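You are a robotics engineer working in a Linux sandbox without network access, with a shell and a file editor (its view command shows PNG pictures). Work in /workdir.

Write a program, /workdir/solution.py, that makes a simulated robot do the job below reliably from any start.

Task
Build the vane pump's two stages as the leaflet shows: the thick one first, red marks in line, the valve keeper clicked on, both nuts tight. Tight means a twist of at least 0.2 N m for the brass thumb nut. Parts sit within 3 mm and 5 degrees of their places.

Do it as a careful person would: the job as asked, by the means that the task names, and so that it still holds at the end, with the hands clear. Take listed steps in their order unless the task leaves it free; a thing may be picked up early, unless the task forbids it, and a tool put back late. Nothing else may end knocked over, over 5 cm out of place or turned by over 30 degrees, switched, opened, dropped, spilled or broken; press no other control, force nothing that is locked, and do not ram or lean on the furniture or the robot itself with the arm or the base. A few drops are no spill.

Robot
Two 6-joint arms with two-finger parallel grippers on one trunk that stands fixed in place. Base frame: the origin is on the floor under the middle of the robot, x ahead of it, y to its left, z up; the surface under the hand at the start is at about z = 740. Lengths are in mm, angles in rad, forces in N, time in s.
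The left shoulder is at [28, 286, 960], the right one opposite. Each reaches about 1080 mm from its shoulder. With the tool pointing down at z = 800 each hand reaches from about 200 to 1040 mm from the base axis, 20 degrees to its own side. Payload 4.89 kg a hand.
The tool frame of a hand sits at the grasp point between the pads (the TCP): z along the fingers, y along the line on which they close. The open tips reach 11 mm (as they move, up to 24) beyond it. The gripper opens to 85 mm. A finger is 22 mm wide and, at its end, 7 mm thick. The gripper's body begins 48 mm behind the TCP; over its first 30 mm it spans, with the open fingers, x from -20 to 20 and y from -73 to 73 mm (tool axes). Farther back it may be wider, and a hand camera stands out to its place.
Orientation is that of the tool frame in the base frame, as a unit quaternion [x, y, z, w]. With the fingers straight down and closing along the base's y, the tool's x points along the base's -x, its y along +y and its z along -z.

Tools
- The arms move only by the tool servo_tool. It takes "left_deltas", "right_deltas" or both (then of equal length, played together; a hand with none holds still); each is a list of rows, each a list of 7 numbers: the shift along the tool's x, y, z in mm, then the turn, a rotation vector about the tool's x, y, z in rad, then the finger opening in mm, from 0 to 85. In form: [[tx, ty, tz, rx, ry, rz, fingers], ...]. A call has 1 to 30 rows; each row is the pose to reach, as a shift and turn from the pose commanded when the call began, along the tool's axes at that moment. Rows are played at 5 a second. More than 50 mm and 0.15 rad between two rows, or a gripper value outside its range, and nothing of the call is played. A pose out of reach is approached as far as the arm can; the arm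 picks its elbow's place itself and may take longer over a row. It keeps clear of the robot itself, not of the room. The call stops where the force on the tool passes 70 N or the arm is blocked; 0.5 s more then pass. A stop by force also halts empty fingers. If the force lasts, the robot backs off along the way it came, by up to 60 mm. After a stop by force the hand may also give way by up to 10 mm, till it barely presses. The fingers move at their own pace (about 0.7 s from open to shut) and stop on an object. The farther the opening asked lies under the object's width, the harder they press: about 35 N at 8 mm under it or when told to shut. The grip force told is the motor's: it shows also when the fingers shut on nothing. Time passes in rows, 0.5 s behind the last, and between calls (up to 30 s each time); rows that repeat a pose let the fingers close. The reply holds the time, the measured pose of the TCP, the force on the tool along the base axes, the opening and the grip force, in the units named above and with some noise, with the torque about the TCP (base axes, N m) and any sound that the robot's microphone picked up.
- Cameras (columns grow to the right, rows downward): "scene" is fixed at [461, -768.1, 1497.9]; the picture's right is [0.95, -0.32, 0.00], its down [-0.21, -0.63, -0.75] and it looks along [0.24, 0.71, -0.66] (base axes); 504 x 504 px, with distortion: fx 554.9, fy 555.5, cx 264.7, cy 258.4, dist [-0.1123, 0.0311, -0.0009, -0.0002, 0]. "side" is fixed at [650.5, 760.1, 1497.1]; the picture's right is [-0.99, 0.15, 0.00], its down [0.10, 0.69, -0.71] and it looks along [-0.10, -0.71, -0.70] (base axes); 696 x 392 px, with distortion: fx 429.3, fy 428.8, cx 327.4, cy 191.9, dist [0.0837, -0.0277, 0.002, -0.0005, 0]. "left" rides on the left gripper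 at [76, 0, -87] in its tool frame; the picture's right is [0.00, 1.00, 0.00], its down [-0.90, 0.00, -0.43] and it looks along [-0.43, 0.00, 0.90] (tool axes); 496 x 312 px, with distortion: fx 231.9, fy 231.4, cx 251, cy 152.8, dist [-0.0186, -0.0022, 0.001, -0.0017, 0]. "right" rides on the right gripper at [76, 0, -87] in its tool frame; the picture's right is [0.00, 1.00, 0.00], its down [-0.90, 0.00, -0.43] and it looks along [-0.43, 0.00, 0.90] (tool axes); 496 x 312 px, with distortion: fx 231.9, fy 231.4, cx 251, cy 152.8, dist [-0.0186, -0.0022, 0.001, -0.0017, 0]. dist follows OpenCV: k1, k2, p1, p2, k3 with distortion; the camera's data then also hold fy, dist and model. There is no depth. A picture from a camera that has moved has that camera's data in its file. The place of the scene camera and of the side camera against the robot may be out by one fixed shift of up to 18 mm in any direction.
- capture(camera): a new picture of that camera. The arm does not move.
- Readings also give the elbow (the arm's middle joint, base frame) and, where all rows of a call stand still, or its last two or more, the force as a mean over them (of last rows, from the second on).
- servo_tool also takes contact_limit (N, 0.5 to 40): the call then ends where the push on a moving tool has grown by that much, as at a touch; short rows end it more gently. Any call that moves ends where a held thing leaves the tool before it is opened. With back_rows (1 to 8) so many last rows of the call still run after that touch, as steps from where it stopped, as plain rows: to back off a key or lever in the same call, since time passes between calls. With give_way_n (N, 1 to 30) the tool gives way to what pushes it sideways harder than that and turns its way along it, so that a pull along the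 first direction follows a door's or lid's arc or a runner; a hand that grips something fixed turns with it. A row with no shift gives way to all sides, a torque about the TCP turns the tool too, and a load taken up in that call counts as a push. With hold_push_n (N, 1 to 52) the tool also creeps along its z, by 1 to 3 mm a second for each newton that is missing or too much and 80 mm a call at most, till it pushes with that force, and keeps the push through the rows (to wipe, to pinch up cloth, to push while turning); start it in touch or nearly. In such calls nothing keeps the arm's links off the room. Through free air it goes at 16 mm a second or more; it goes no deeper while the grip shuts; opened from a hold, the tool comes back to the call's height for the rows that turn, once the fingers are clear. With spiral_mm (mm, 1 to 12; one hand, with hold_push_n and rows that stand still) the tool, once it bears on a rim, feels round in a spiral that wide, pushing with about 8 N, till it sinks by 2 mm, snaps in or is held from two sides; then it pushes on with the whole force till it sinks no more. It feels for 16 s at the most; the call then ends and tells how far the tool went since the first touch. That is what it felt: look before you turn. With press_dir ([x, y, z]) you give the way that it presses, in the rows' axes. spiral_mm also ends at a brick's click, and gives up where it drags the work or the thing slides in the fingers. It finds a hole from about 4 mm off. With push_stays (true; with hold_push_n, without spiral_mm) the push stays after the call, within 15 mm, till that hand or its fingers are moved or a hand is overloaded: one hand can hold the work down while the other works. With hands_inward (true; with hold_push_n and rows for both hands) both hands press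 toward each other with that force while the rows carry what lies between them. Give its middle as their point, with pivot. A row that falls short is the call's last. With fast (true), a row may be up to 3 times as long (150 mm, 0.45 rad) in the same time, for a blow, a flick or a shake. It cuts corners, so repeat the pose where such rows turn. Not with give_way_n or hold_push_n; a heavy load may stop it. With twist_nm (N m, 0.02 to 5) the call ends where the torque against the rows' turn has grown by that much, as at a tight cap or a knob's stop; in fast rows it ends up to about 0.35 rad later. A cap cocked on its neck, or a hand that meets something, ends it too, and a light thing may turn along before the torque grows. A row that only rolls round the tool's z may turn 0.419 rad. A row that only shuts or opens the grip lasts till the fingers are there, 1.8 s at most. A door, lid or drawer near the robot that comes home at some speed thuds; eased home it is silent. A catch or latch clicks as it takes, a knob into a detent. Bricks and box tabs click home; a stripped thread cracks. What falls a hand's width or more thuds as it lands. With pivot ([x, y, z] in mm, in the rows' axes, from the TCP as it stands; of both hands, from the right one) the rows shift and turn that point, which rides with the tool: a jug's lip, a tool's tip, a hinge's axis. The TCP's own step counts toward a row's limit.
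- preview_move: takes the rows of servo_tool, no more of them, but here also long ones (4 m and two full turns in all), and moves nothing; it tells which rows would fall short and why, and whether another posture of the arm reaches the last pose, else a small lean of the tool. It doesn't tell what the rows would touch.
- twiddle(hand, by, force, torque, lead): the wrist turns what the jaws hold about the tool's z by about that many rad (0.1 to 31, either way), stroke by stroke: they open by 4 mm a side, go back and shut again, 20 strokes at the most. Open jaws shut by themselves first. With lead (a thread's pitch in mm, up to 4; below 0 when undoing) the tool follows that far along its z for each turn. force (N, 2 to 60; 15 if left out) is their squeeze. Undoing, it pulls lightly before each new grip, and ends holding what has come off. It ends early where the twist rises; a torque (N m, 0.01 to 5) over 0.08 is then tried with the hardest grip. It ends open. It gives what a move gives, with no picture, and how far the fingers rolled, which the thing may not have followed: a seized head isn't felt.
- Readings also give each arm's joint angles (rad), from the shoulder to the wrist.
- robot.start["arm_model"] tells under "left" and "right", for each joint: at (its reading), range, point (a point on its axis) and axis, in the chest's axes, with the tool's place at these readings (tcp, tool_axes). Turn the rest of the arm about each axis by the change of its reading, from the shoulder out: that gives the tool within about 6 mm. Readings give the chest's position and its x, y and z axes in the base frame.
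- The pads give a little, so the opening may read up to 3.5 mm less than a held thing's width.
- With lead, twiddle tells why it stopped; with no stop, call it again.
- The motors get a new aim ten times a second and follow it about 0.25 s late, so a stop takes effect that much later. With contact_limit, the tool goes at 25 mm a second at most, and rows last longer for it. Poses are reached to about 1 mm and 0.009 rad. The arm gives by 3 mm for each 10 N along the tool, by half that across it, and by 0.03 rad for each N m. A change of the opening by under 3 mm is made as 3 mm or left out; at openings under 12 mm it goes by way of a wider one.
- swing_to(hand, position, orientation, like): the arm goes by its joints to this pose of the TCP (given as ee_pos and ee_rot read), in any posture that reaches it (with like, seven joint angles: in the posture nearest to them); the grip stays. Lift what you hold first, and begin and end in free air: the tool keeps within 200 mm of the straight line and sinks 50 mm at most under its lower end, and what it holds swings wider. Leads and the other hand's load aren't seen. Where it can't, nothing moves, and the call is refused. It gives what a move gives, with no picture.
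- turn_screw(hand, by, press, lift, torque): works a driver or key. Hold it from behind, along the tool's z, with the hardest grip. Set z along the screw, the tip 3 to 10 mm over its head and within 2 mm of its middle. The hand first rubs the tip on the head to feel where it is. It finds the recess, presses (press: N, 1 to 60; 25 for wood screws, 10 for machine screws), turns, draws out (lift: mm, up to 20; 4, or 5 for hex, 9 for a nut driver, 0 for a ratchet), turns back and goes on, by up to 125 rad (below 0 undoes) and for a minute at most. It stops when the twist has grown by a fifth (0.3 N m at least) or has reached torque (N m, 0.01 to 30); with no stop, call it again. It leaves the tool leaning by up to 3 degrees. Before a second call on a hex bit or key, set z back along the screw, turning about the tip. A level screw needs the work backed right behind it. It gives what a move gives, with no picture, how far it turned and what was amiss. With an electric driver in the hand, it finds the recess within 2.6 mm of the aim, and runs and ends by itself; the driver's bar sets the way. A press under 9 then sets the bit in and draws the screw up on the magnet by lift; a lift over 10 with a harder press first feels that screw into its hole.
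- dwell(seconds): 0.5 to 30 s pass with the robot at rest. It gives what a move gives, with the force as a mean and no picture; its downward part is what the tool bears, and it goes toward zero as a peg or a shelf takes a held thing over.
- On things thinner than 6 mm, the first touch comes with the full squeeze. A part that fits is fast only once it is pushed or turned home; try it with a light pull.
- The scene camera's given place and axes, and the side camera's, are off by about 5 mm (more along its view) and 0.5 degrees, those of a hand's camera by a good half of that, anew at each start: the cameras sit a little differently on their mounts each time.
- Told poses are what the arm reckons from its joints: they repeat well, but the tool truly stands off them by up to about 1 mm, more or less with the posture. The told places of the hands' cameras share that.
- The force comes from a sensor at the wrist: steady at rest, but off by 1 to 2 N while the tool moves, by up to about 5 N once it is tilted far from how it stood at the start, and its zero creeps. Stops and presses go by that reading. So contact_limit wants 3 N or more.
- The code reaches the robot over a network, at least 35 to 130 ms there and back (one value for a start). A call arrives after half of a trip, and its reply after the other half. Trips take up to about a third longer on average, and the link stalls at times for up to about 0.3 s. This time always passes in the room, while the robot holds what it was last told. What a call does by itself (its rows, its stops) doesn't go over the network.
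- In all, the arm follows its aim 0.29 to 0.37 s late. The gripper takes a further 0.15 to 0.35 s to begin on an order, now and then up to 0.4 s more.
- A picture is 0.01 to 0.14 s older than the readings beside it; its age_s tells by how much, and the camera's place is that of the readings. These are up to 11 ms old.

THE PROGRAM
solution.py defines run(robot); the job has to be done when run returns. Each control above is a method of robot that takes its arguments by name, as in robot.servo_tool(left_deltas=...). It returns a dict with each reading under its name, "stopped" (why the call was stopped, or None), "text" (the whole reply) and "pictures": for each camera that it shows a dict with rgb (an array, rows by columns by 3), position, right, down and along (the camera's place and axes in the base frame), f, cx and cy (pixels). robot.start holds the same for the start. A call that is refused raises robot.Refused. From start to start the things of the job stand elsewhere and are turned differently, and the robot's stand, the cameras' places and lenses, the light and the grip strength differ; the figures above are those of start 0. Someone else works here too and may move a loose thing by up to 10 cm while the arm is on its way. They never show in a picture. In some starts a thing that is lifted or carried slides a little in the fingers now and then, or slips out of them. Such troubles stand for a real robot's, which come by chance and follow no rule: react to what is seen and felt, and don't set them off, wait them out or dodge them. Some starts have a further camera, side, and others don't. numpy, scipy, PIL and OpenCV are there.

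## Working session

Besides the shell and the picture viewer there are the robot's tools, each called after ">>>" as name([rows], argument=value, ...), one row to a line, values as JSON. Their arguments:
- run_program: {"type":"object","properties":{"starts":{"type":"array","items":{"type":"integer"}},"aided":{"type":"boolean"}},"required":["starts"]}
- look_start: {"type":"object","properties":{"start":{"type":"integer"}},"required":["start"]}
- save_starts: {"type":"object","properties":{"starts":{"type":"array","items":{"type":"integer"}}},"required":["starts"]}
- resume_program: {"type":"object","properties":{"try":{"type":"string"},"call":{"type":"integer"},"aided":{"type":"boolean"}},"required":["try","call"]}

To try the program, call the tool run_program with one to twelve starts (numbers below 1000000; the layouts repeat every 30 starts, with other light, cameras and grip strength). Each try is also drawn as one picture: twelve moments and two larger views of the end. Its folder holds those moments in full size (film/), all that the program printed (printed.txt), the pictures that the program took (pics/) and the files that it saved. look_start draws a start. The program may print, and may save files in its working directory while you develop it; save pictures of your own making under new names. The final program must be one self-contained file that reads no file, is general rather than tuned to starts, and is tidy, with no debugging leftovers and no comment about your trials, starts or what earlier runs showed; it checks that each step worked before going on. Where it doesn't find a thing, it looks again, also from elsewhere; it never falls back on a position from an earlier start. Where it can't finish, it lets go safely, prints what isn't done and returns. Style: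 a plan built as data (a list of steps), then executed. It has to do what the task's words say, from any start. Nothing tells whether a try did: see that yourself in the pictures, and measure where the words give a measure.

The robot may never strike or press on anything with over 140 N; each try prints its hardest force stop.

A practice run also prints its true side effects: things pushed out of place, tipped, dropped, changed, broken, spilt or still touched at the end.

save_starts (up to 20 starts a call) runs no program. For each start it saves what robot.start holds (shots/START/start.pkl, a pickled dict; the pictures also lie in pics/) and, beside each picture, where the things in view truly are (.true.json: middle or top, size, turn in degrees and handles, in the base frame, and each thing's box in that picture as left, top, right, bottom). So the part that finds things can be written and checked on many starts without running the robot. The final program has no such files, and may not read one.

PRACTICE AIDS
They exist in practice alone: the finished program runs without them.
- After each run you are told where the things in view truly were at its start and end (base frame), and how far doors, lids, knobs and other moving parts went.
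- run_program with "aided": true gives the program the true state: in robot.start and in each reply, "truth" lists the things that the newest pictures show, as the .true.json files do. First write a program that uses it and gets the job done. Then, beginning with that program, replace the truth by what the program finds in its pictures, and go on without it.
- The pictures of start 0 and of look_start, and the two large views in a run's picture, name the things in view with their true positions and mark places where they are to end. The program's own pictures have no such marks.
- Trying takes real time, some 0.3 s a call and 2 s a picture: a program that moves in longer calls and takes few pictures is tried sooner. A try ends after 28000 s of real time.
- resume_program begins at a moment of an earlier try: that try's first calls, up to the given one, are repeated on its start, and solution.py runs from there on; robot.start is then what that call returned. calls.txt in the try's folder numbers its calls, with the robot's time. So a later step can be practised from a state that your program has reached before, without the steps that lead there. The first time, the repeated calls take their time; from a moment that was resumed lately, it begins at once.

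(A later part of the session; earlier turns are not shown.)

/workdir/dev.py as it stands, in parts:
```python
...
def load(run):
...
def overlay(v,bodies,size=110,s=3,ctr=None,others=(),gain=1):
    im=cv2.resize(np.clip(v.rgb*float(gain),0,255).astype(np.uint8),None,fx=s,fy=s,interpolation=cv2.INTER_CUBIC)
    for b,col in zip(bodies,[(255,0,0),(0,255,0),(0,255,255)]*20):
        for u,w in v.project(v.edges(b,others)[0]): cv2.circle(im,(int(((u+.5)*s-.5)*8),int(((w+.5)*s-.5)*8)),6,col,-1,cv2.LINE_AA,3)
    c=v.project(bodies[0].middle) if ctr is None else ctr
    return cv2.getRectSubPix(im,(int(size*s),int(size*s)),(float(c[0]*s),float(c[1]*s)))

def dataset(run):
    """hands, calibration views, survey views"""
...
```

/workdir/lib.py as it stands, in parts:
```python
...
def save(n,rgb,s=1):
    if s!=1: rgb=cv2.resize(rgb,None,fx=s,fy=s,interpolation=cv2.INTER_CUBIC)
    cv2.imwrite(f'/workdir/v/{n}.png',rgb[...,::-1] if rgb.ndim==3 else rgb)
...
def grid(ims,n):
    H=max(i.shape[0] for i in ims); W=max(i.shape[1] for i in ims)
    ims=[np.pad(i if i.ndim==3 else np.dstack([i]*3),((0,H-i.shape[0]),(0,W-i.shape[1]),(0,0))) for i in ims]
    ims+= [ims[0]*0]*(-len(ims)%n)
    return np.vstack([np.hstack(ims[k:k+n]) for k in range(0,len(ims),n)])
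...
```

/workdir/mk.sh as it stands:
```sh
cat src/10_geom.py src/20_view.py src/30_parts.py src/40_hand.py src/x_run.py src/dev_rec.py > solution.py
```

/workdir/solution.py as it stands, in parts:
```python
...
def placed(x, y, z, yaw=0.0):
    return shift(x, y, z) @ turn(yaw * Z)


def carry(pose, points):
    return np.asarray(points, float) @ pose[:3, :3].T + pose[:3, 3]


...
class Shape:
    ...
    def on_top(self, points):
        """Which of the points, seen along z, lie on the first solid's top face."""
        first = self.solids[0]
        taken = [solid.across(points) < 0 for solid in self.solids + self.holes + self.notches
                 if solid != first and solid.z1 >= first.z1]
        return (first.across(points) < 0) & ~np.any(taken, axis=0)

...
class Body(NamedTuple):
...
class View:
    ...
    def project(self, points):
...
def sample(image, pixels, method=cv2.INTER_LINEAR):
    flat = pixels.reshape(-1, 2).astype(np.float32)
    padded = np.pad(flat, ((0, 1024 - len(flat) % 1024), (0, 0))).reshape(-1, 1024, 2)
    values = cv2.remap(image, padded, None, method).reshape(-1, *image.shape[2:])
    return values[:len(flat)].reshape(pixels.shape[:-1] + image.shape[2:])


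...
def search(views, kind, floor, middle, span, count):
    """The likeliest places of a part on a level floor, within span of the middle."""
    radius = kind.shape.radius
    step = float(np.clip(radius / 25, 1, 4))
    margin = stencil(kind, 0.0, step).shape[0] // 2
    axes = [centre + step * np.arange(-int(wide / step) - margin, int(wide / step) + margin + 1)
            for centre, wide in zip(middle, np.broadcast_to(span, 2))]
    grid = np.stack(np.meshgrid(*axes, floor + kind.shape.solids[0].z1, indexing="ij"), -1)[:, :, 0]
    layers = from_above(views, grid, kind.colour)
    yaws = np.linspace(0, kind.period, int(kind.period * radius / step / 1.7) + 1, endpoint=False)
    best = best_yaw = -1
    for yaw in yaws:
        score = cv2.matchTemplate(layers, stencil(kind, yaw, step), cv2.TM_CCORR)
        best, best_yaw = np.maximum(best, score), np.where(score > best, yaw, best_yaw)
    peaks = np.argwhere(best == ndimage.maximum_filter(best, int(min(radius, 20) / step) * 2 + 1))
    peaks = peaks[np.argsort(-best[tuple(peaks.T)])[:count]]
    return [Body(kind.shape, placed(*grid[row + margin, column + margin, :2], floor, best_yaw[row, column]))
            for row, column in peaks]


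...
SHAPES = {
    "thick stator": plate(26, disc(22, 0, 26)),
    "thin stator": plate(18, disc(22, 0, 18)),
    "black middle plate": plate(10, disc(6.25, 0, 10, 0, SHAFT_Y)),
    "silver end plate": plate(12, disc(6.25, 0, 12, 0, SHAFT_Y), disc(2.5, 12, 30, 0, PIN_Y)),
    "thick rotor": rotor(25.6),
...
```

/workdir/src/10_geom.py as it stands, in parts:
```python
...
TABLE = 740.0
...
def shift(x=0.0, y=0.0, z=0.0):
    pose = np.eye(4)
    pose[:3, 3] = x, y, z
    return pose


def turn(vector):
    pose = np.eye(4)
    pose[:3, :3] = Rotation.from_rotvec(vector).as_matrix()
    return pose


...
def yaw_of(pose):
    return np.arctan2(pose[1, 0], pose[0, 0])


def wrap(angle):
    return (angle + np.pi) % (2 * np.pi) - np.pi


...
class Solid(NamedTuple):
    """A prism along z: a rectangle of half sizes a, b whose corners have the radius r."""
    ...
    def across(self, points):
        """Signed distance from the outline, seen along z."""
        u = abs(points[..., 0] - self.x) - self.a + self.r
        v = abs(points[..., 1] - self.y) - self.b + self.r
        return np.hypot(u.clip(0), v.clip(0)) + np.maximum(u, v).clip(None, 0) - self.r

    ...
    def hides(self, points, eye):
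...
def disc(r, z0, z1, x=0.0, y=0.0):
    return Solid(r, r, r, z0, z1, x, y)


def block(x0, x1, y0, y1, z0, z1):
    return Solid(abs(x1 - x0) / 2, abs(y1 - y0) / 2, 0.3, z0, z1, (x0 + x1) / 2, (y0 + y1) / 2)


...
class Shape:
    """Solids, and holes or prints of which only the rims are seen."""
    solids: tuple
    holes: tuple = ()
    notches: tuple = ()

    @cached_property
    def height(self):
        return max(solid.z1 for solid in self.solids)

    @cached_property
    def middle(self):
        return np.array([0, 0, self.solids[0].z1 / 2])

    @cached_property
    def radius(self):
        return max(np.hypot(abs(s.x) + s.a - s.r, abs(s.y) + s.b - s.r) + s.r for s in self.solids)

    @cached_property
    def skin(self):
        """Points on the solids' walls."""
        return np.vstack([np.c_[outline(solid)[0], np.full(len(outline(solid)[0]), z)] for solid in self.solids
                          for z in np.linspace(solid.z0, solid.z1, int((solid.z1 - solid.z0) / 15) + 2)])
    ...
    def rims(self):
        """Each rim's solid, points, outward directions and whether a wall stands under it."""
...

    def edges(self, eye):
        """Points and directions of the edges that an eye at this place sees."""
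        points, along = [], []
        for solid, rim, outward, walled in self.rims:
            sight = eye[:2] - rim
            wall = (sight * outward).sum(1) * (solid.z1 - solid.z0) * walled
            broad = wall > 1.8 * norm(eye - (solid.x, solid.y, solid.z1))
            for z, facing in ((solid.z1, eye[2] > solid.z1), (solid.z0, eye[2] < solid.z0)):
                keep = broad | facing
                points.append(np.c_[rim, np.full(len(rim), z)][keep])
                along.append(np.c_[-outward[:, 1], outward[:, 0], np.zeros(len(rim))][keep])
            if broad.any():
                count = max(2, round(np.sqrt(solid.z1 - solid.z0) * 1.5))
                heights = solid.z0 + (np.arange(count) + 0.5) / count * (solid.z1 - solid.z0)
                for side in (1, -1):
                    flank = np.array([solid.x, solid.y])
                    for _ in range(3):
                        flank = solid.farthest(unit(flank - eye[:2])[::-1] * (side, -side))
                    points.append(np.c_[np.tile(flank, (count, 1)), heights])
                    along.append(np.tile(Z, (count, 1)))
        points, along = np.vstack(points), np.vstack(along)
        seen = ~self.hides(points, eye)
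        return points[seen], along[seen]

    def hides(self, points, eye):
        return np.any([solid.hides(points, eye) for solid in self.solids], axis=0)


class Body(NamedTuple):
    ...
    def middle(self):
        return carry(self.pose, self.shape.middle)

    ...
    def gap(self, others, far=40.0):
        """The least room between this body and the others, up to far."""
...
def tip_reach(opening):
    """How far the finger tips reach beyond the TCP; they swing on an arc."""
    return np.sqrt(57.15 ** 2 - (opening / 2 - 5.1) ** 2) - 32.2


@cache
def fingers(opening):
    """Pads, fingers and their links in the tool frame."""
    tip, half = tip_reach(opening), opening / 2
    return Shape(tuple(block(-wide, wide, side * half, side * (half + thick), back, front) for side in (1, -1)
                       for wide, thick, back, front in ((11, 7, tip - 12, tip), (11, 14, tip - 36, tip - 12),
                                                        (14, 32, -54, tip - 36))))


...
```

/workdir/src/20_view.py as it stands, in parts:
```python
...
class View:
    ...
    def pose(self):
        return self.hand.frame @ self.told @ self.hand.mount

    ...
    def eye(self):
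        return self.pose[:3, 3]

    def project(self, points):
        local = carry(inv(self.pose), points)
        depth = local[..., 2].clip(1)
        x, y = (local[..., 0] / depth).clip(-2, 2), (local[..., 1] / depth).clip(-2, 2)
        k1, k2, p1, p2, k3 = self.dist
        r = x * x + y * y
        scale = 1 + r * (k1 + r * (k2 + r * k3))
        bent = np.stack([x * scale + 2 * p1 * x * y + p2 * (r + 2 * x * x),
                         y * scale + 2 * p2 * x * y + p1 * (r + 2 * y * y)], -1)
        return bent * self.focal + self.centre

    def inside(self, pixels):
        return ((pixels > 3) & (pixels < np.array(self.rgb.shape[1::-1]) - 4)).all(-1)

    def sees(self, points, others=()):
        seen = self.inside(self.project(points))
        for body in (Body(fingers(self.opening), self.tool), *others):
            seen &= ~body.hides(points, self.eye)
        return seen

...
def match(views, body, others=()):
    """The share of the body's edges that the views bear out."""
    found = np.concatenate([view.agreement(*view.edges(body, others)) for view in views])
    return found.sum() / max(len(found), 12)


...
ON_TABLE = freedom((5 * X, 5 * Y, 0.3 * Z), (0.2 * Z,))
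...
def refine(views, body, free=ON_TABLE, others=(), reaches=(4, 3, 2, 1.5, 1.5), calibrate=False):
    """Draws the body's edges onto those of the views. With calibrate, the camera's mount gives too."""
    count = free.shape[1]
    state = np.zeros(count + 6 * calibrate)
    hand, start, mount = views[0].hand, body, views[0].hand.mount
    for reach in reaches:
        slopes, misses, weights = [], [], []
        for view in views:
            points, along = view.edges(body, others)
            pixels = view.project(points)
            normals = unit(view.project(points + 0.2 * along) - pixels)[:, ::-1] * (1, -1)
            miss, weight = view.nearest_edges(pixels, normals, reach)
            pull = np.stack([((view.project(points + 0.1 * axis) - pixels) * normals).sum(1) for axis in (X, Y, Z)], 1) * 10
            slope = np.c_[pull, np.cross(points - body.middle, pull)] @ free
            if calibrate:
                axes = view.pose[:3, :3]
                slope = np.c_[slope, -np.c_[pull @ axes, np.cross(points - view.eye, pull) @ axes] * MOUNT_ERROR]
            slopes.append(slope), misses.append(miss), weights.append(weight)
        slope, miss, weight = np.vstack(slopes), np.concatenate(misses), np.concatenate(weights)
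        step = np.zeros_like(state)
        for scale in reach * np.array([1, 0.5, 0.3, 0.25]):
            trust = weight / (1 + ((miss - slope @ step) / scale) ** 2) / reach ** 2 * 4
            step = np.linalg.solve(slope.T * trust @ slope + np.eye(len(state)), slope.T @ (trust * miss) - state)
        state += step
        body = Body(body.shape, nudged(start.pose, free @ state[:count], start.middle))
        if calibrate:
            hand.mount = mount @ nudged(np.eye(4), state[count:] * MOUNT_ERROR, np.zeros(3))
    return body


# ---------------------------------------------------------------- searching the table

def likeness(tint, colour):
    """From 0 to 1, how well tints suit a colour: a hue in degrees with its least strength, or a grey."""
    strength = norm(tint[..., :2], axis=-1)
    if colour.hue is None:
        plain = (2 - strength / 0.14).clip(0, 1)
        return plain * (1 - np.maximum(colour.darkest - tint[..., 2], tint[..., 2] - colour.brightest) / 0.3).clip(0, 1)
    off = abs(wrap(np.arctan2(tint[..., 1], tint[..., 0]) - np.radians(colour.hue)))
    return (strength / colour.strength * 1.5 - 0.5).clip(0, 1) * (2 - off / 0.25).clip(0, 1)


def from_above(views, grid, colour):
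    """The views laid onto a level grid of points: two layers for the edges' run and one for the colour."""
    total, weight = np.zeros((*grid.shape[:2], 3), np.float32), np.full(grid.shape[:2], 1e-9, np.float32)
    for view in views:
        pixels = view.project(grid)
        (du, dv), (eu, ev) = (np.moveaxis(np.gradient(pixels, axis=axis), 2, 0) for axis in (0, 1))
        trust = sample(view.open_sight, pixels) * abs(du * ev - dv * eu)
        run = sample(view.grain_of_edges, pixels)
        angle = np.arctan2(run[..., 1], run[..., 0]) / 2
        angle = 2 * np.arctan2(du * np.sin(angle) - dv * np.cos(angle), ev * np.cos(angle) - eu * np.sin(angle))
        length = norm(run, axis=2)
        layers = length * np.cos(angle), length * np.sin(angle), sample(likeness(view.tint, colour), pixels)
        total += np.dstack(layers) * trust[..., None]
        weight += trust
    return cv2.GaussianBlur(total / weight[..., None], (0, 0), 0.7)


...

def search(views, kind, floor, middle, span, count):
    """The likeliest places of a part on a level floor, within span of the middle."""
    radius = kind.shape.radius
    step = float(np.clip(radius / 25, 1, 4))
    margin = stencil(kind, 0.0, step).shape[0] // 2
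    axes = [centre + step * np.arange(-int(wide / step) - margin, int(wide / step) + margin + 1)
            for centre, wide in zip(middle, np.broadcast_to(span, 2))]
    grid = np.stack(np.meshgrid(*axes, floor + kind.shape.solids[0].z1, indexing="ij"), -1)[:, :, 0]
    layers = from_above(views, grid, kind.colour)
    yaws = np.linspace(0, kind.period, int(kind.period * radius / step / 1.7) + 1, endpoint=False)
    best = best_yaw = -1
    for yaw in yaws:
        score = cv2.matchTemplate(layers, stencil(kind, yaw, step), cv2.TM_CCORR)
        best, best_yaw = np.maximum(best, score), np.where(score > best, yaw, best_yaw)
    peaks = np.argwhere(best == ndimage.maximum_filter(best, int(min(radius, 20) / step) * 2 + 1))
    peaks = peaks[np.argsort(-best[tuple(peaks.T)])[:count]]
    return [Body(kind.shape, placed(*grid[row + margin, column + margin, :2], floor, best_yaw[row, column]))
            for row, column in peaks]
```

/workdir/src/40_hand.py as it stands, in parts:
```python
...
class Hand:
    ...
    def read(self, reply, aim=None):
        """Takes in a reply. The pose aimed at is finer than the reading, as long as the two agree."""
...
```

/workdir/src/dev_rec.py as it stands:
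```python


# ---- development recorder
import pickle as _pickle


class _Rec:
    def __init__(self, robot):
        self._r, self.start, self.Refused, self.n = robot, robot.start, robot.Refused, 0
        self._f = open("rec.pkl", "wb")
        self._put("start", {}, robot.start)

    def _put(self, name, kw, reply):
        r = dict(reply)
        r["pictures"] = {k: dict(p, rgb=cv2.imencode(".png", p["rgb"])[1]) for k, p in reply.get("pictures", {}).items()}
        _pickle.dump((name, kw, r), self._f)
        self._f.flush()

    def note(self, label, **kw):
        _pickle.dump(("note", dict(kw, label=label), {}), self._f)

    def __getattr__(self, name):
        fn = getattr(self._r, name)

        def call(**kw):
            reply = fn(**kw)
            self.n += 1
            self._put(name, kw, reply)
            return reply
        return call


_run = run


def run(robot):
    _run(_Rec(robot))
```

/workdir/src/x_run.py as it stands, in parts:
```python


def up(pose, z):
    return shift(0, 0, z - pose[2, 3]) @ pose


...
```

View /workdir/v/a.png

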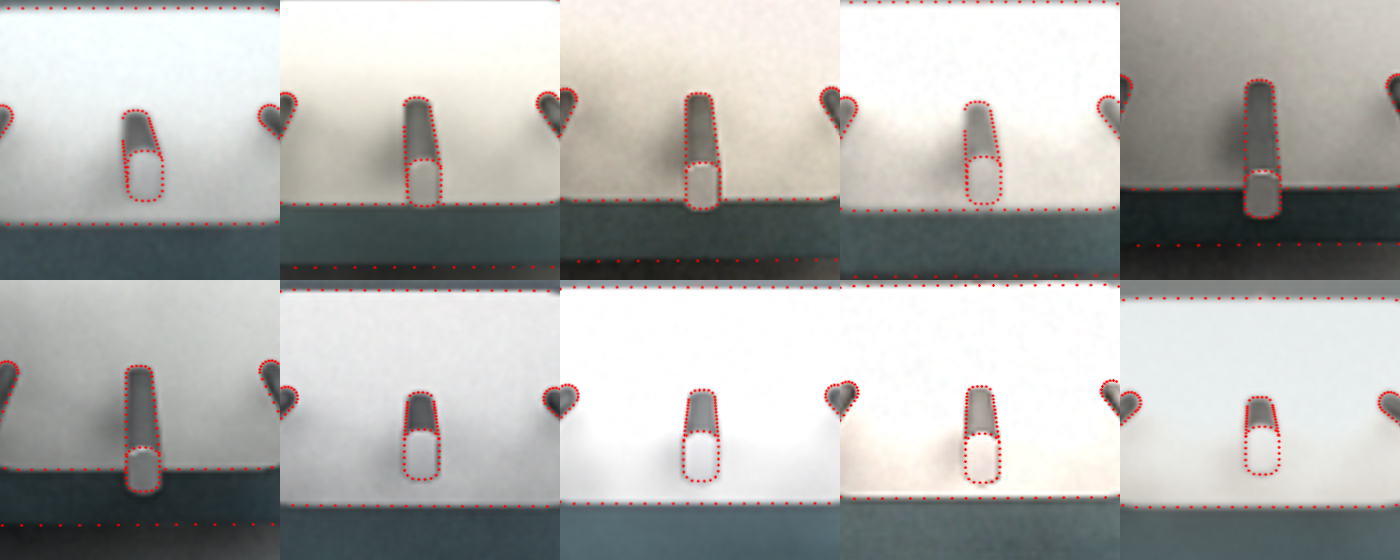

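```bash
cd /workdir; cat >> dev.py <<'E'

def surveys():
    C=pickle.load(open('/workdir/calib.pkl','rb'))
    for run in sorted({k[0] for k in C}):
        H,first,V,T=dataset(run)
        for s,h in H.items(): h.mount,h.frame,pump=C[run,s]
        yield run,H,first,V,T,pump
E
cat > t7.py <<'E'
import solution as S, numpy as np
from dev import *
np.set_printoptions(precision=2,suppress=True,linewidth=170)
D={}; ims=[]
for run,H,first,V,T,pump in surveys():
    for t in T:
        if t['name'] not in S.SHAPES or t['tilt']: continue
        sh=S.SHAPES[t['name']]; b=S.Body(sh,S.placed(*t['centre'][:2],t['foot_top_z'][0],np.radians(t['yaw'])))
        g=np.dstack(np.mgrid[-50:50:.7,-30:30:.7]); g=g[sh.on_top(g)]; P=S.carry(b.pose,np.c_[g,np.full(len(g),sh.solids[0].z1)])
        for v in V['survey']:
            px=v.project(P)
            if S.sample(v.open_sight,px).min()<.9 or np.linalg.norm(v.eye-b.middle)>380: continue
            m=S.sample(v.tint,px).mean(0)
            D.setdefault(t['name'],[]).append([np.degrees(np.arctan2(m[1],m[0]))%360 if t['name'][:4] not in('long','shor','valv') else np.degrees(np.arctan2(m[1],m[0])),np.hypot(*m[:2]),m[2]])
    g=S.carry(pump,[[x,y,10] for x in(-80,110,0) for y in (0,45) if x or y])
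    for v in V['survey']+first:
        px=v.project(g)
        if S.sample(v.open_sight,px).min()>.9:
            m=np.median(S.sample(v.tint,px),0); D.setdefault('teal',[]).append([np.degrees(np.arctan2(m[1],m[0]))%360,np.hypot(*m[:2]),m[2]])
    print(run,sorted({t['name'] for t in T}-set(S.SHAPES)),len(T)) if run<'015_start2' else 0
for k,a in D.items():
    p=np.percentile(a,[2,50,98],axis=0); print(k,len(a),'hue',p[:,0].round(),'str',p[:,1],'bri',p[:,2])
save('a',grid([v.rgb for v in V['survey'][6:15:1]],3))
E
python t7.py
```

```text
015_start1 [] 16
thick stator 18 hue [212. 232. 314.] str [0.01 0.02 0.14] bri [0.51 0.73 1.31]
thick rotor 27 hue [ 13. 132. 351.] str [0.   0.04 0.16] bri [0.71 0.98 2.1 ]
long vane 102 hue [18. 19. 23.] str [0.25 0.48 0.61] bri [0.57 0.83 1.27]
thin stator 24 hue [209. 229. 313.] str [0.01 0.02 0.14] bri [0.54 0.83 1.18]
thin rotor 28 hue [ 23.  47. 339.] str [0.   0.03 0.17] bri [0.67 1.01 2.16]
short vane 75 hue [16. 17. 19.] str [0.27 0.48 0.62] bri [0.3  0.8  0.96]
black middle plate 26 hue [220. 229. 269.] str [0.02 0.04 0.06] bri [0.26 0.38 0.59]
silver end plate 24 hue [ 27.  45. 340.] str [0.01 0.02 0.13] bri [1.14 1.43 1.74]
exhaust valve 38 hue [136. 138. 142.] str [0.24 0.33 0.41] bri [0.37 0.63 0.83]
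inlet strainer 38 hue [40. 41. 46.] str [0.43 0.61 0.71] bri [0.41 0.72 1.31]
blue oil baffle 42 hue [212. 215. 216.] str [0.65 0.7  0.73] bri [0.53 0.7  1.17]
spacer sleeve 69 hue [  8.  44. 335.] str [0.   0.01 0.04] bri [0.51 0.88 1.46]
valve keeper 35 hue [3. 3. 4.] str [0.68 0.77 0.91] bri [0.37 0.77 1.  ]
teal 39 hue [188. 190. 209.] str [0.13 0.17 0.22] bri [0.72 0.86 1.02]
```

View /workdir/v/a.png

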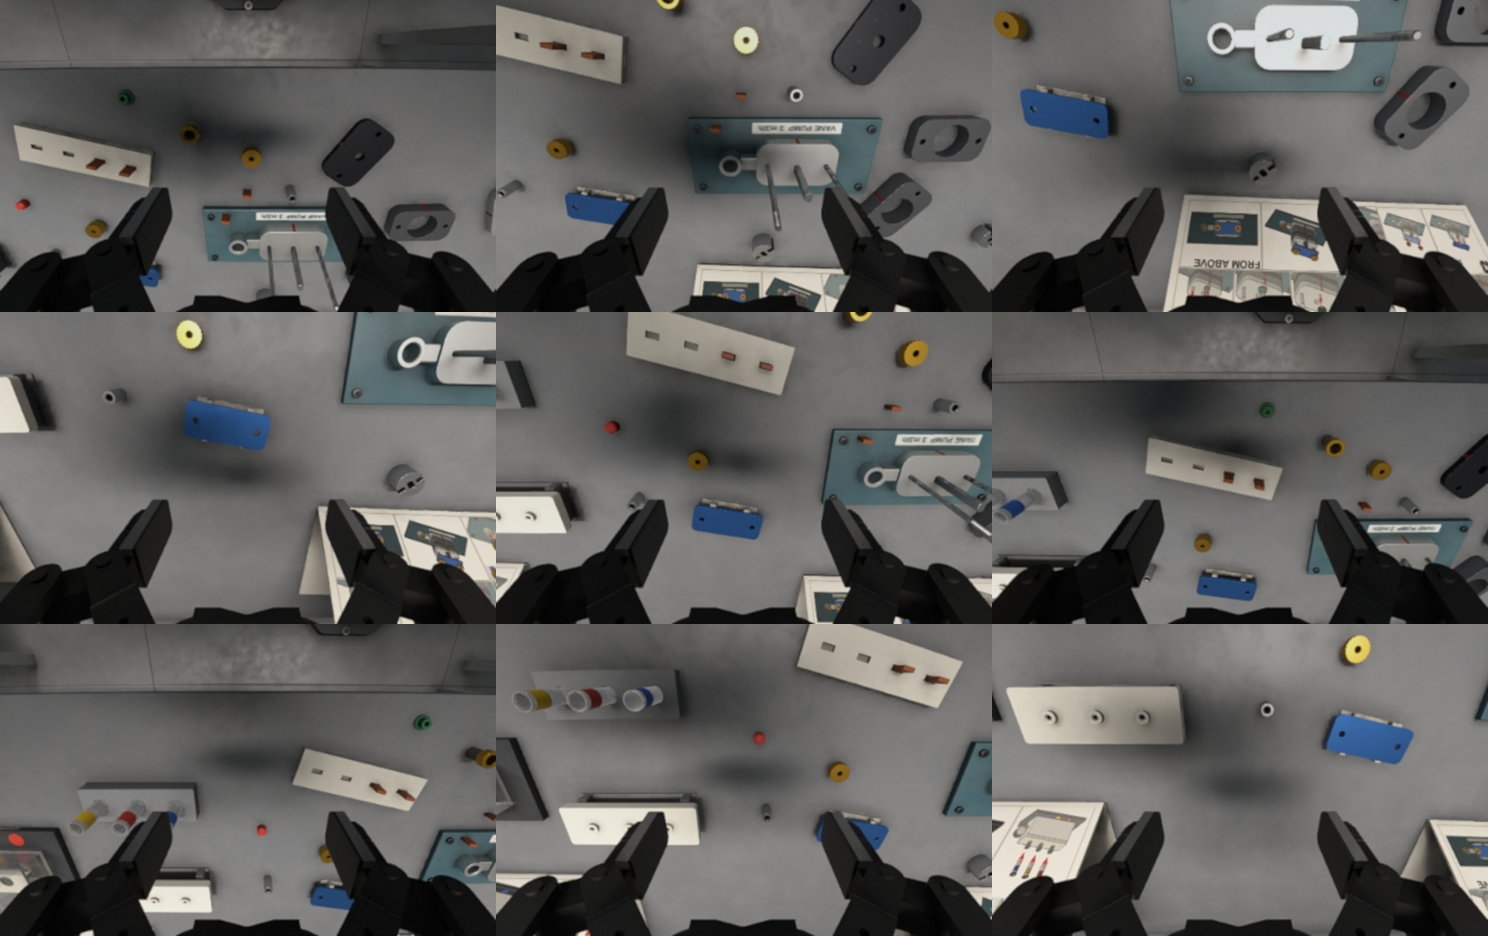

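```bash
cd /workdir; cat > src/30_parts.py <<'E'


# ---------------------------------------------------------------- the pump and its parts
# The pump's frame lies on the table under the housing: x toward the inlet port, the red marks at -y.

STUD, STUD_TOP, SHAFT_Y, SHAFT_TOP, PIN_Y, PORT_X, BED_TOP = 36.0, 138.0, 3.5, 91.0, -17.0, 82.0, 10.0


class Colour(NamedTuple):
    """A hue and its spread in degrees with its least strength; or, with no hue, a grey."""
    hue: float = None
    spread: float = 0.0
    strength: float = 0.0
    darkest: float = 0.0
    brightest: float = 9.0


GREY, BLACK, WHITE = Colour(), Colour(brightest=0.7), Colour(darkest=1.4)
RED, BROWN, BRASS = Colour(3, 7, 0.5), Colour(18, 7, 0.35), Colour(47, 12, 0.35)
GREEN, TEAL, BLUE = Colour(138, 14, 0.25), Colour(190, 18, 0.13), Colour(215, 14, 0.4)


class Kind(NamedTuple):
    """A sort of thing: its looks, the turn after which it looks the same, and the heights it may stand at."""
    name: str
    shape: Shape
    colour: Colour
    period: float = 0.0
    floors: tuple = (0,)


def plate(height, hole, *more):
    return Shape((Solid(46, 29, 16, 0, height), *more),
                 (disc(3.7, 0, height, STUD), disc(3.7, 0, height, -STUD), hole))


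def rotor(height):
    return Shape((disc(17.9, 0, height),), (Solid(4, 5.5, 3.2, 0, height),),
                 (block(7.8, 20, -3, 3, 0, height), block(-20, -7.8, -3, 3, 0, height)))


def ring(radius, bore, height, *more):
    return Shape((disc(radius, max([0] + [solid.z1 for solid in more]), height), *more), (disc(bore, 0, height),))


PUMP = Kind("pump base", Shape(
    (Solid(120, 55, 1, BED_TOP - 0.1, BED_TOP, 15), Solid(50, 29, 16, BED_TOP, 28), disc(14, BED_TOP, 30, PORT_X),
     disc(2.9, 28, STUD_TOP, STUD), disc(2.9, 28, STUD_TOP, -STUD), Solid(3.5, 5, 2.5, 28, SHAFT_TOP, 0, SHAFT_Y)),
    (disc(9, BED_TOP, 30, PORT_X), block(-55, 55, -50.2, -35.8, BED_TOP, BED_TOP + 0.3))), TEAL, 2 * np.pi)
MARGIN = Kind("leaflet's lower margin", Shape((block(-210, 210, -5, 5, 0, 3),)), WHITE, np.pi)
LEAFLET = Shape((block(-225, 225, -4, 8, 0, 300),))

THICK_STATOR = Kind("thick stator", plate(26, disc(22, 0, 26)), GREY, np.pi)
THIN_STATOR = Kind("thin stator", plate(18, disc(22, 0, 18)), GREY, np.pi)
MIDDLE_PLATE = Kind("middle plate", plate(10, disc(6.25, 0, 10, 0, SHAFT_Y)), BLACK, 2 * np.pi)
END_PLATE = Kind("end plate", plate(12, disc(6.25, 0, 12, 0, SHAFT_Y), disc(2.5, 12, 30, 0, PIN_Y)), GREY, 2 * np.pi)
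BAFFLE = Kind("oil baffle", Shape((Solid(49, 22, 8, 0, 4),), (disc(3.7, 0, 4, STUD), disc(3.7, 0, 4, -STUD))),
              BLUE, np.pi, (14, 0))
THICK_ROTOR = Kind("thick rotor", rotor(25.6), GREY, np.pi)
THIN_ROTOR = Kind("thin rotor", rotor(17.6), GREY, np.pi)
LONG_VANE = Kind("long vane", Shape((block(-6, 6, -2.5, 2.5, 0, 25),)), BROWN, np.pi, (8, 0))
SHORT_VANE = Kind("short vane", Shape((block(-6, 6, -2.5, 2.5, 0, 17),)), BROWN, np.pi)
VALVE = Kind("exhaust valve", ring(6, 3, 11, disc(9.5, 0, 2)), GREEN)
KEEPER = Kind("valve keeper", Shape((disc(7, 0, 12),)), RED)
SLEEVE = Kind("spacer sleeve", ring(7, 3.8, 26), GREY)
NUT = Kind("thumb nut", ring(12.8, 3.3, 16), BRASS)
STRAINER = Kind("inlet strainer", ring(11, 6.7, 30, disc(8, 0, 22)), BRASS)
KINDS = (THICK_STATOR, THIN_STATOR, MIDDLE_PLATE, END_PLATE, BAFFLE, THICK_ROTOR, THIN_ROTOR,
         LONG_VANE, SHORT_VANE, VALVE, KEEPER, SLEEVE, NUT, STRAINER)
E
python - <<'E'
s=open('src/20_view.py').read()
s=s.replace("(2 - off / 0.25).clip(0, 1)","(2 - off / np.radians(colour.spread)).clip(0, 1)")
s=s.replace("(strength / colour.strength * 1.5 - 0.5)","(strength / colour.strength * 1.5 - 0.5)")
s+='''

class Part(NamedTuple):
    """A loose part as it was seen, and how sure that is."""
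    kind: Kind
    body: Body
    merit: float


def judge(views, kind, body, others):
    """Fits a guess to the nearest views that show it."""
    face = carry(body.pose, kind.shape.face)
    views = sorted((view for view in views if view.sees(face, others).mean() > 0.7),
                   key=lambda view: norm(view.eye - body.middle))[:3]
    if not views:
        return Part(kind, body, 0.0)
    body = refine(views, body, ON_TABLE, others, (3, 2, 1.5, 1.5))
    face = carry(body.pose, kind.shape.face)
    colour = np.mean([likeness(sample(view.tint, view.project(face)), kind.colour).mean() for view in views])
    return Part(kind, body, match(views, body, others) * min(1, colour / 0.7))


def take_stock(views, kinds, pump, others, middle, span):
    """The loose parts within span of the middle, on the table, on their stands or on the pump's bed."""
    seen = []
    for kind in kinds:
        guesses = [body for floor in kind.floors for body in search(views, kind, TABLE + floor, middle, span, 5)]
        guesses = [body for body in guesses if pump.shape.solids[0].across(carry(inv(pump.pose), body.middle)) > 0]
        if kind.shape.radius < 20:
            guesses += [body for body in search(views, kind, TABLE + BED_TOP, carry(pump.pose, 15 * X)[:2], 125, 3)
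                        if pump.shape.solids[0].across(carry(inv(pump.pose), body.middle)) < 0
                        and (abs(body.middle[:2] - middle) < span).all()]
        seen += [judge(views, kind, body, others) for body in guesses]
    stock = []
    for part in sorted(seen, key=lambda part: -part.merit * (1 + (part.kind.shape.radius > 40) + (part.kind.shape.radius > 15) / 3)):
        if part.merit > 0.15 and part.body.gap([*others, *(other.body for other in stock)], 1.0) > -1:
            stock.append(part)
    return stock
'''
a=s.index('\n\n# ---------------------------------------------------------------- searching')
open('src/20_view.py','w').write(s[:a]+'\n'); open('src/35_search.py','w').write(s[a:])
s=open('src/10_geom.py').read()
s=s.replace('''    def edges(self, eye):''','''    @cached_property
    def face(self):
        """Points on that top face, away from its rims."""
        first = self.solids[0]
        grid = np.dstack(np.meshgrid(*(np.linspace(-half, half, 9) * 0.85 for half in (first.a, first.b))))
        grid = (grid + (first.x, first.y))[self.on_top(grid + (first.x, first.y))]
        return np.c_[grid, np.full(len(grid), first.z1)]

    def edges(self, eye):''')
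open('src/10_geom.py','w').write(s)
E
echo 'cat src/10_geom.py src/20_view.py src/30_parts.py src/35_search.py src/40_hand.py src/x_run.py src/dev_rec.py > solution.py' > mk.sh; sh mk.sh
cat > t8.py <<'E'
import solution as S, numpy as np, time, sys
from dev import *
np.set_printoptions(precision=2,suppress=True,linewidth=170)
for run,H,first,V,T,pump in surveys():
    if sys.argv[1:] and not any(run.endswith('t'+a) for a in sys.argv[1:]): continue
    t0=time.time(); P=S.Body(S.PUMP.shape,pump); W=V['survey']
    m=S.search(first+W,S.MARGIN,740,S.carry(pump,[0,190,0])[:2],(90,170),1)[0].pose
    if m[:3,1]@pump[:3,1]<0: m=m@S.turn(np.pi*S.Z)
    leaf=S.Body(S.LEAFLET,m@S.shift(0,-5,0)@S.turn(-.49*S.X))
    st=S.take_stock(W,S.KINDS,P,[P,leaf],S.carry(pump,[50,0,0])[:2],(300,520))
    good=[];bad=[];T=list(T)
    for p in st:
        t=[t for t in T if p.kind.name in t['name'] and np.linalg.norm(np.array(t['centre'][:2])-p.body.middle[:2])<5 and abs(t['foot_top_z'][0]-p.body.pose[2,3])<3]
        if t:
            T.remove(t[0]); dy=np.degrees(S.wrap((S.yaw_of(p.body.pose)-np.radians(t[0]['yaw']))*2*np.pi/p.kind.period))*p.kind.period/2/np.pi if p.kind.period else 0
            good.append(f"{p.kind.name[:5]+p.kind.name[-3:]}:{p.merit:.2f}"+(f"(yaw{dy:.0f})" if abs(dy)>5 else ""))
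        else: bad.append(f"{p.kind.name}:{p.merit:.2f}@{(p.body.middle-pump[:3,3]).round().astype(int)}")
    print(run,round(time.time()-t0),' '.join(good)); print('   other',' '.join(bad[:8])); print('   missed',[(t['name'],t['centre']) for t in T])
E
python t8.py 1 6 11
```

```text
015_start1 40 oil bfle:0.75 thicktor:0.73 end pate:0.70 thin tor:0.68 middlate:0.65 thicktor:0.65 thin tor:0.59 valveper:0.76 inletner:0.74 shortane:0.55 shortane:0.54 long ane:0.52 long ane:0.52 exhaulve:0.50 spaceeve:0.42 spaceeve:0.37
   other end plate:0.53@[-105  281    5] oil baffle:0.36@[  77 -263    2] thumb nut:0.76@[  14 -377    8] thumb nut:0.74@[-114 -127    8] middle plate:0.19@[-279  380    5] end plate:0.16@[-103 -355    6] short vane:0.29@[ -92 -297    8] thin rotor:0.16@[-47   9  19]
   missed []
016_start11 43 oil bfle:0.77 thicktor:0.71 thin tor:0.69 end pate:0.66 middlate:0.58 thicktor:0.56 valveper:0.70 inletner:0.66 thin tor:0.47 shortane:0.52 exhaulve:0.50 long ane:0.49 long ane:0.48 shortane:0.46 spaceeve:0.44
   other end plate:0.49@[-124  -31    5] thin stator:0.35@[  6 243  10] thumb nut:0.68@[ 107 -305    8] thumb nut:0.67@[ 129 -139    8] oil baffle:0.25@[  30 -235    2] end plate:0.16@[-117 -278    6] long vane:0.34@[-108 -219   13] long vane:0.29@[ -99 -181   13]
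   missed [('spacer sleeve', [913.0, 67.0, 753.0])]
016_start6 42 oil bfle:0.76 thin tor:0.73 thicktor:0.73 end pate:0.72 middlate:0.62 valveper:0.75 thicktor:0.55 thin tor:0.55 inletner:0.68 shortane:0.63 shortane:0.60 spaceeve:0.60 spaceeve:0.58 exhaulve:0.56 long ane:0.52 long ane:0.51
   other end plate:0.49@[-143   77    5] thumb nut:0.74@[ -16 -304    8] thumb nut:0.74@[-141  -63    8] oil baffle:0.30@[  84 -270    2] thin stator:0.22@[-113 -536    9] end plate:0.18@[  59 -537    6] end plate:0.16@[-155 -317    6] middle plate:0.16@[-267  377    5]
   missed []
```

```bash
cd /workdir; python - <<'E'
s=open('src/35_search.py').read()
a=s.index('    for view in views:\n        pixels = view.project(grid)'); b=s.index('    return cv2.GaussianBlur(total')
s=s[:a]+'''    for view in views:
        coarse = grid[::8, ::8]
        shown = np.argwhere(view.inside(view.project(coarse)) & (norm(coarse - view.eye, axis=2) < 1.8 * (view.eye[2] - TABLE)))
        if len(shown) == 0:
            continue
        patch = tuple(slice(max(0, 8 * low - 8), 8 * high + 8) for low, high in zip(shown.min(0), shown.max(0)))
        pixels = view.project(grid[patch]).astype(np.float32)
        by_x, by_y = np.gradient(pixels.view(np.complex64)[..., 0])
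        straight, mirrored = (by_x - 1j * by_y).conj(), -(by_x + 1j * by_y)
        trust = sample(view.open_sight, pixels) * abs((by_x.conj() * by_y).imag)
        run = np.ascontiguousarray(sample(view.grain_of_edges, pixels)).view(np.complex64)[..., 0]
        laid = straight ** 2 * run + 2 * straight * mirrored * abs(run) + mirrored ** 2 * run.conj()
        laid *= abs(run) / (abs(laid) + 1e-9)
        total[patch] += np.dstack([laid.real, laid.imag, sample(likeness(view.tint, colour), pixels)]) * trust[..., None]
        weight[patch] += trust
'''+s[b:]
a=s.index('    stock = []\n    for part in sorted(seen')
s=s[:a]+'''    stock = []
    for part in sorted(seen, key=lambda part: -part.merit * (1 + (part.kind.shape.radius > 40) + (part.kind.shape.radius > 15) / 3)):
        if part.merit > 0.2 and not any(overlap(part.body, other.body) for other in stock):
            stock.append(part)
    return stock


def overlap(first, second):
    return any(a.shape.solids[0].across(carry(inv(a.pose), b.middle)) < b.shape.solids[0].b * 0.8
               for a, b in ((first, second), (second, first)))
'''
open('src/35_search.py','w').write(s)
s=open('src/20_view.py').read()
s=s.replace('''        local = carry(inv(self.pose), points)
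        depth = local[..., 2].clip(1)''','''        local = carry(inv(self.pose), points)
        depth = local[..., 2].clip(1)''')
open('src/20_view.py','w').write(s)
E
sh mk.sh; python -m cProfile -s tottime t8.py 11 | cut -c1-330 | head -20
```

```text
016_start11 30 oil bfle:0.77 thicktor:0.71 thin tor:0.69 end pate:0.66 middlate:0.58 thicktor:0.56 valveper:0.70 inletner:0.66 thin tor:0.47 shortane:0.52 exhaulve:0.50 long ane:0.49 long ane:0.48 shortane:0.46 spaceeve:0.44
   other thumb nut:0.68@[ 107 -305    8] thumb nut:0.67@[ 129 -139    8] spacer sleeve:0.25@[ -6 -83  23]
   missed [('spacer sleeve', [913.0, 67.0, 753.0])]
         3867344 function calls (3850593 primitive calls) in 31.641 seconds

   Ordered by: internal time

   ncalls  tottime  percall  cumtime  percall filename:lineno(function)
      678   15.895    0.023   15.895    0.023 {matchTemplate}
     7700    1.684    0.000    3.009    0.000 solution.py:280(project)
   163989    1.589    0.000    1.589    0.000 {method 'reduce' of 'numpy.ufunc' objects}
       26    1.116    0.043    8.758    0.337 solution.py:504(from_above)
      290    0.894    0.003    0.894    0.003 {imdecode}
    26777    0.842    0.000    0.848    0.000 solution.py:34(carry)
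     3106    0.828    0.000    0.828    0.000 {remap}
    32065    0.777    0.000    2.610    0.000 solution.py:91(hides)
    11660    0.701    0.000    1.708    0.000 _linalg.py:2623(norm)
    35159    0.595    0.000    0.887    0.000 solution.py:74(across)
   194675    0.585    0.000    0.585    0.000 _methods.py:98(_clip)
      392    0.534    0.001    0.548    0.001 _function_base_impl.py:994(gradient)
```

```bash
cd /workdir; sed -i 's|np.clip(radius / 25, 1, 4)|np.clip(radius / 25, 1.2, 4)|' src/35_search.py; sh mk.sh; cat > t9.py <<'E'
import solution as S, numpy as np
from dev import *
for run,H,first,V,T,pump in surveys():
    if not run.endswith('t11'): continue
    W=V['survey']; b=S.Body(S.SLEEVE.shape,S.placed(913,67,740))
    print(S.judge(W,S.SLEEVE,b,[]).merit)
    print([g.middle.round() for g in S.search(W,S.SLEEVE,740,S.carry(pump,[50,0,0])[:2],(300,520),12)])
    save('a',grid([overlay(v,[b],50,4) for v in W if v.sees(b.middle[None])[0]],6))
E
python t9.py
```

```text
0.4025008598477591
[array([734., 368., 753.]), array([1064.,  127.,  753.]), array([904., -78., 753.]), array([769., 228., 753.]), array([781., 300., 753.]), array([1056.,  169.,  753.]), array([771., -63., 753.]), array([912.,  67., 753.]), array([982., -43., 753.]), array([1056.,   85.,  753.]), array([968., 131., 753.]), array([991., 131., 753.])]
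```

View /workdir/v/a.png

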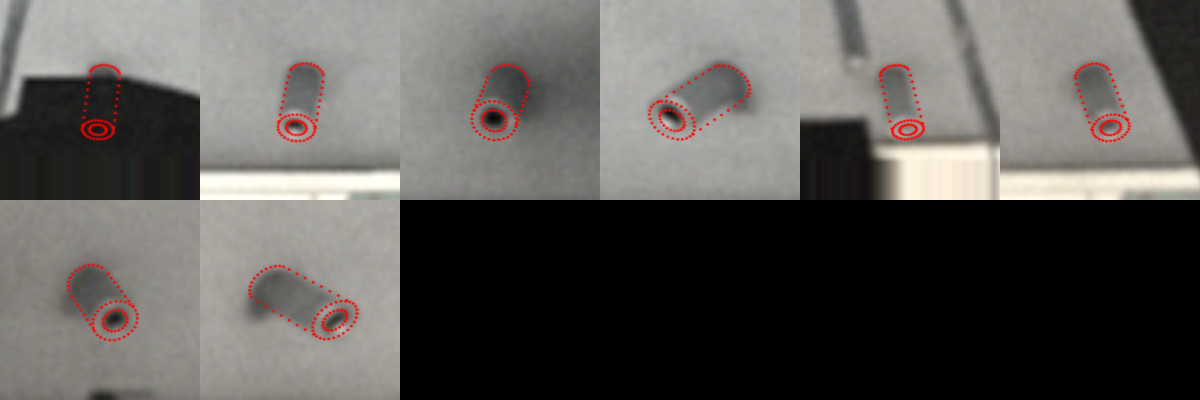

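```bash
cd /workdir; python - <<'E'
s=open('src/35_search.py').read()
a=s.index('def take_stock'); b=s.index('def overlap')
s=s[:a]+'''def guesses(views, kind, pump, middle, span):
    """Lists of likely places, the best first: one for each height that the part may stand at."""
    def on_bed(body):
        return pump.shape.solids[0].across(carry(inv(pump.pose), body.middle)) < 0

    for floor in kind.floors:
        yield (body for body in search(views, kind, TABLE + floor, middle, span) if not on_bed(body))
    bed = carry(pump.pose, 15 * X)[:2]
    low, high = np.maximum(bed - 125, middle - span), np.minimum(bed + 125, middle + span)
    if (low < high).all():
        yield filter(on_bed, search(views, kind, TABLE + BED_TOP, (low + high) / 2, (high - low) / 2))


def take_stock(views, kinds, pump, others, middle, span, count=6):
    """The loose parts within span of the middle. The big ones claim their places first."""
    stock = []

    def free(body):
        return not (any(overlap(body, part.body) for part in stock)
                    or any(other.hides(body.middle[None], body.middle + 400 * Z)[0] for other in others))

    for least, most in ((40, 100), (15, 40), (0, 15)):
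        seen = [judge(views, kind, body, others) for kind in kinds if least < kind.shape.radius <= most
                for bodies in guesses(views, kind, pump, np.asarray(middle), np.asarray(span))
                for body in itertools.islice(filter(free, bodies), count)]
        for part in sorted(seen, key=lambda part: -part.merit):
            if part.merit > 0.25 and free(part.body):
                stock.append(part)
    return stock


'''+s[b:]
s=s.replace("def search(views, kind, floor, middle, span, count):","def search(views, kind, floor, middle, span, count=40):")
open('src/35_search.py','w').write(s)
s=open('src/10_geom.py').read()
a=s.index('@cache\ndef fingers')
s=s[:a]+'''@cache
def jaws(opening):
    """Pads, fingers, links and palm in the tool frame."""
    tip, half = tip_reach(opening), opening / 2
    fingers = (block(-wide, wide, side * half, side * (half + thick), back, front) for side in (1, -1)
               for wide, thick, back, front in ((11, 7, tip - 12, tip), (11, 14, tip - 36, tip - 12), (14, 32, -52, tip - 36)))
    return Shape((*fingers, block(-20, 20, -73, 73, -78, -52)))


@cache
def gripper(opening):
    """The jaws with the hand's body, its camera and the wrist."""
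    return Shape((*jaws(opening).solids, Solid(38, 60, 36, -170, -78), block(38, 100, -24, 24, -125, -70), disc(60, -300, -170)))
'''
open('src/10_geom.py','w').write(s)
s=open('src/20_view.py').read().replace("fingers(self.opening)","jaws(self.opening)")
open('src/20_view.py','w').write(s)
E
sh mk.sh; (python t8.py 1 2 6 10 11 > v/o1.txt &  python t8.py 13 14 16 19 26 > v/o2.txt; wait); cat v/o1.txt v/o2.txt | sed 's/oil bfle/bf/; s/thicktor/K/g; s/thin tor/N/g; s/end pate/E/; s/middlate/M/; s/valveper/kp/; s/inletner/str/; s/shortane/sv/g; s/long ane/lv/g; s/exhaulve/v/; s/spaceeve/sl/g'
```

```text
015_start1 31 bf:0.75 K:0.73 E:0.70 N:0.68 M:0.65 K:0.61 N:0.59 kp:0.76 str:0.74 sv:0.55 sv:0.54 lv:0.52 lv:0.52 v:0.50 sl:0.42 sl:0.37
   other thumb nut:0.76@[  14 -377    8] thumb nut:0.74@[-114 -127    8]
   missed []
015_start2 30 bf:0.74 K:0.74 N:0.74 E:0.71 M:0.64 K:0.70 N:0.58 kp:0.74 str:0.73 sv:0.59 sl:0.57 v:0.55 lv:0.55 sv:0.55 lv:0.53 sl:0.51
   other thumb nut:0.72@[ -26 -263    8] thumb nut:0.68@[ 168 -316    8]
   missed []
016_start10 29 bf:0.78 E:0.74 K:0.74 N:0.71 M:0.62 N:0.72 K:0.62 kp:0.75 str:0.67 sv:0.58 sv:0.58 v:0.55 lv:0.54 lv:0.54 sl:0.54 sl:0.48
   other thumb nut:0.74@[ -82 -210    8] thumb nut:0.71@[  -1 -366    8]
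   missed []
016_start11 30 bf:0.77 K:0.71 N:0.69 E:0.66 M:0.58 K:0.56 N:0.47 kp:0.70 str:0.66 sv:0.52 v:0.50 lv:0.49 lv:0.48 sv:0.46 sl:0.44 sl:0.40
   other thick stator:0.25@[  51 -565   13] thumb nut:0.68@[ 107 -305    8] thumb nut:0.67@[ 129 -139    8]
   missed []
016_start6 31 bf:0.76 N:0.73 K:0.73 E:0.72 M:0.62 K:0.55 N:0.55 kp:0.75 str:0.68 sv:0.63 sv:0.60 sl:0.60 sl:0.58 v:0.56 lv:0.52 lv:0.51
   other thumb nut:0.74@[ -16 -304    8] thumb nut:0.74@[-141  -63    8]
   missed []
016_start13 30 K:0.77 bf:0.76 E:0.68 N:0.67 M:0.63 N:0.67 K:0.52 kp:0.75 str:0.73 sv:0.61 sv:0.59 sl:0.54 v:0.50 lv:0.48 lv:0.48 sl:0.42
   other thumb nut:0.73@[-194 -205    9] thumb nut:0.72@[ -43 -227    8]
   missed []
016_start14 30 bf:0.81 E:0.76 K:0.71 N:0.70 M:0.66 N:0.69 K:0.67 str:0.73 kp:0.71 sl:0.63 sv:0.59 sl:0.59 sv:0.58 v:0.55 lv:0.54 lv:0.52
   other thumb nut:0.73@[-184 -224    8] thumb nut:0.72@[ -39 -450    8]
   missed []
016_start16 30 bf:0.81 K:0.74 N:0.74 E:0.72 M:0.68 N:0.74 K:0.64 str:0.73 kp:0.72 sv:0.58 v:0.56 sv:0.55 lv:0.50 lv:0.50 sl:0.46 sl:0.41
   other thumb nut:0.74@[103 -59   8] thumb nut:0.74@[  -3 -363    8]
   missed []
016_start19 30 bf:0.79 K:0.77 N:0.76 E:0.69 M:0.68 N:0.70 K:0.64 kp:0.72 str:0.70 v:0.60 sv:0.57 sl:0.55 lv:0.51 lv:0.51 sl:0.47 sv:0.38
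   other thumb nut:0.73@[-162 -344    8] thumb nut:0.71@[ 114 -206    8] spacer sleeve:0.26@[-273  402   13]
   missed []
016_start26 30 bf:0.70 E:0.70 K:0.69 N:0.67 M:0.62 N:0.66 K:0.51 str:0.68 kp:0.68 v:0.60 sl:0.59 sv:0.57 lv:0.52 lv:0.50 sv:0.49 sl:0.44
   other thumb nut:0.73@[   3 -449    8] thumb nut:0.72@[ -48 -284    8] spacer sleeve:0.28@[-273  404   13]
   missed []
```

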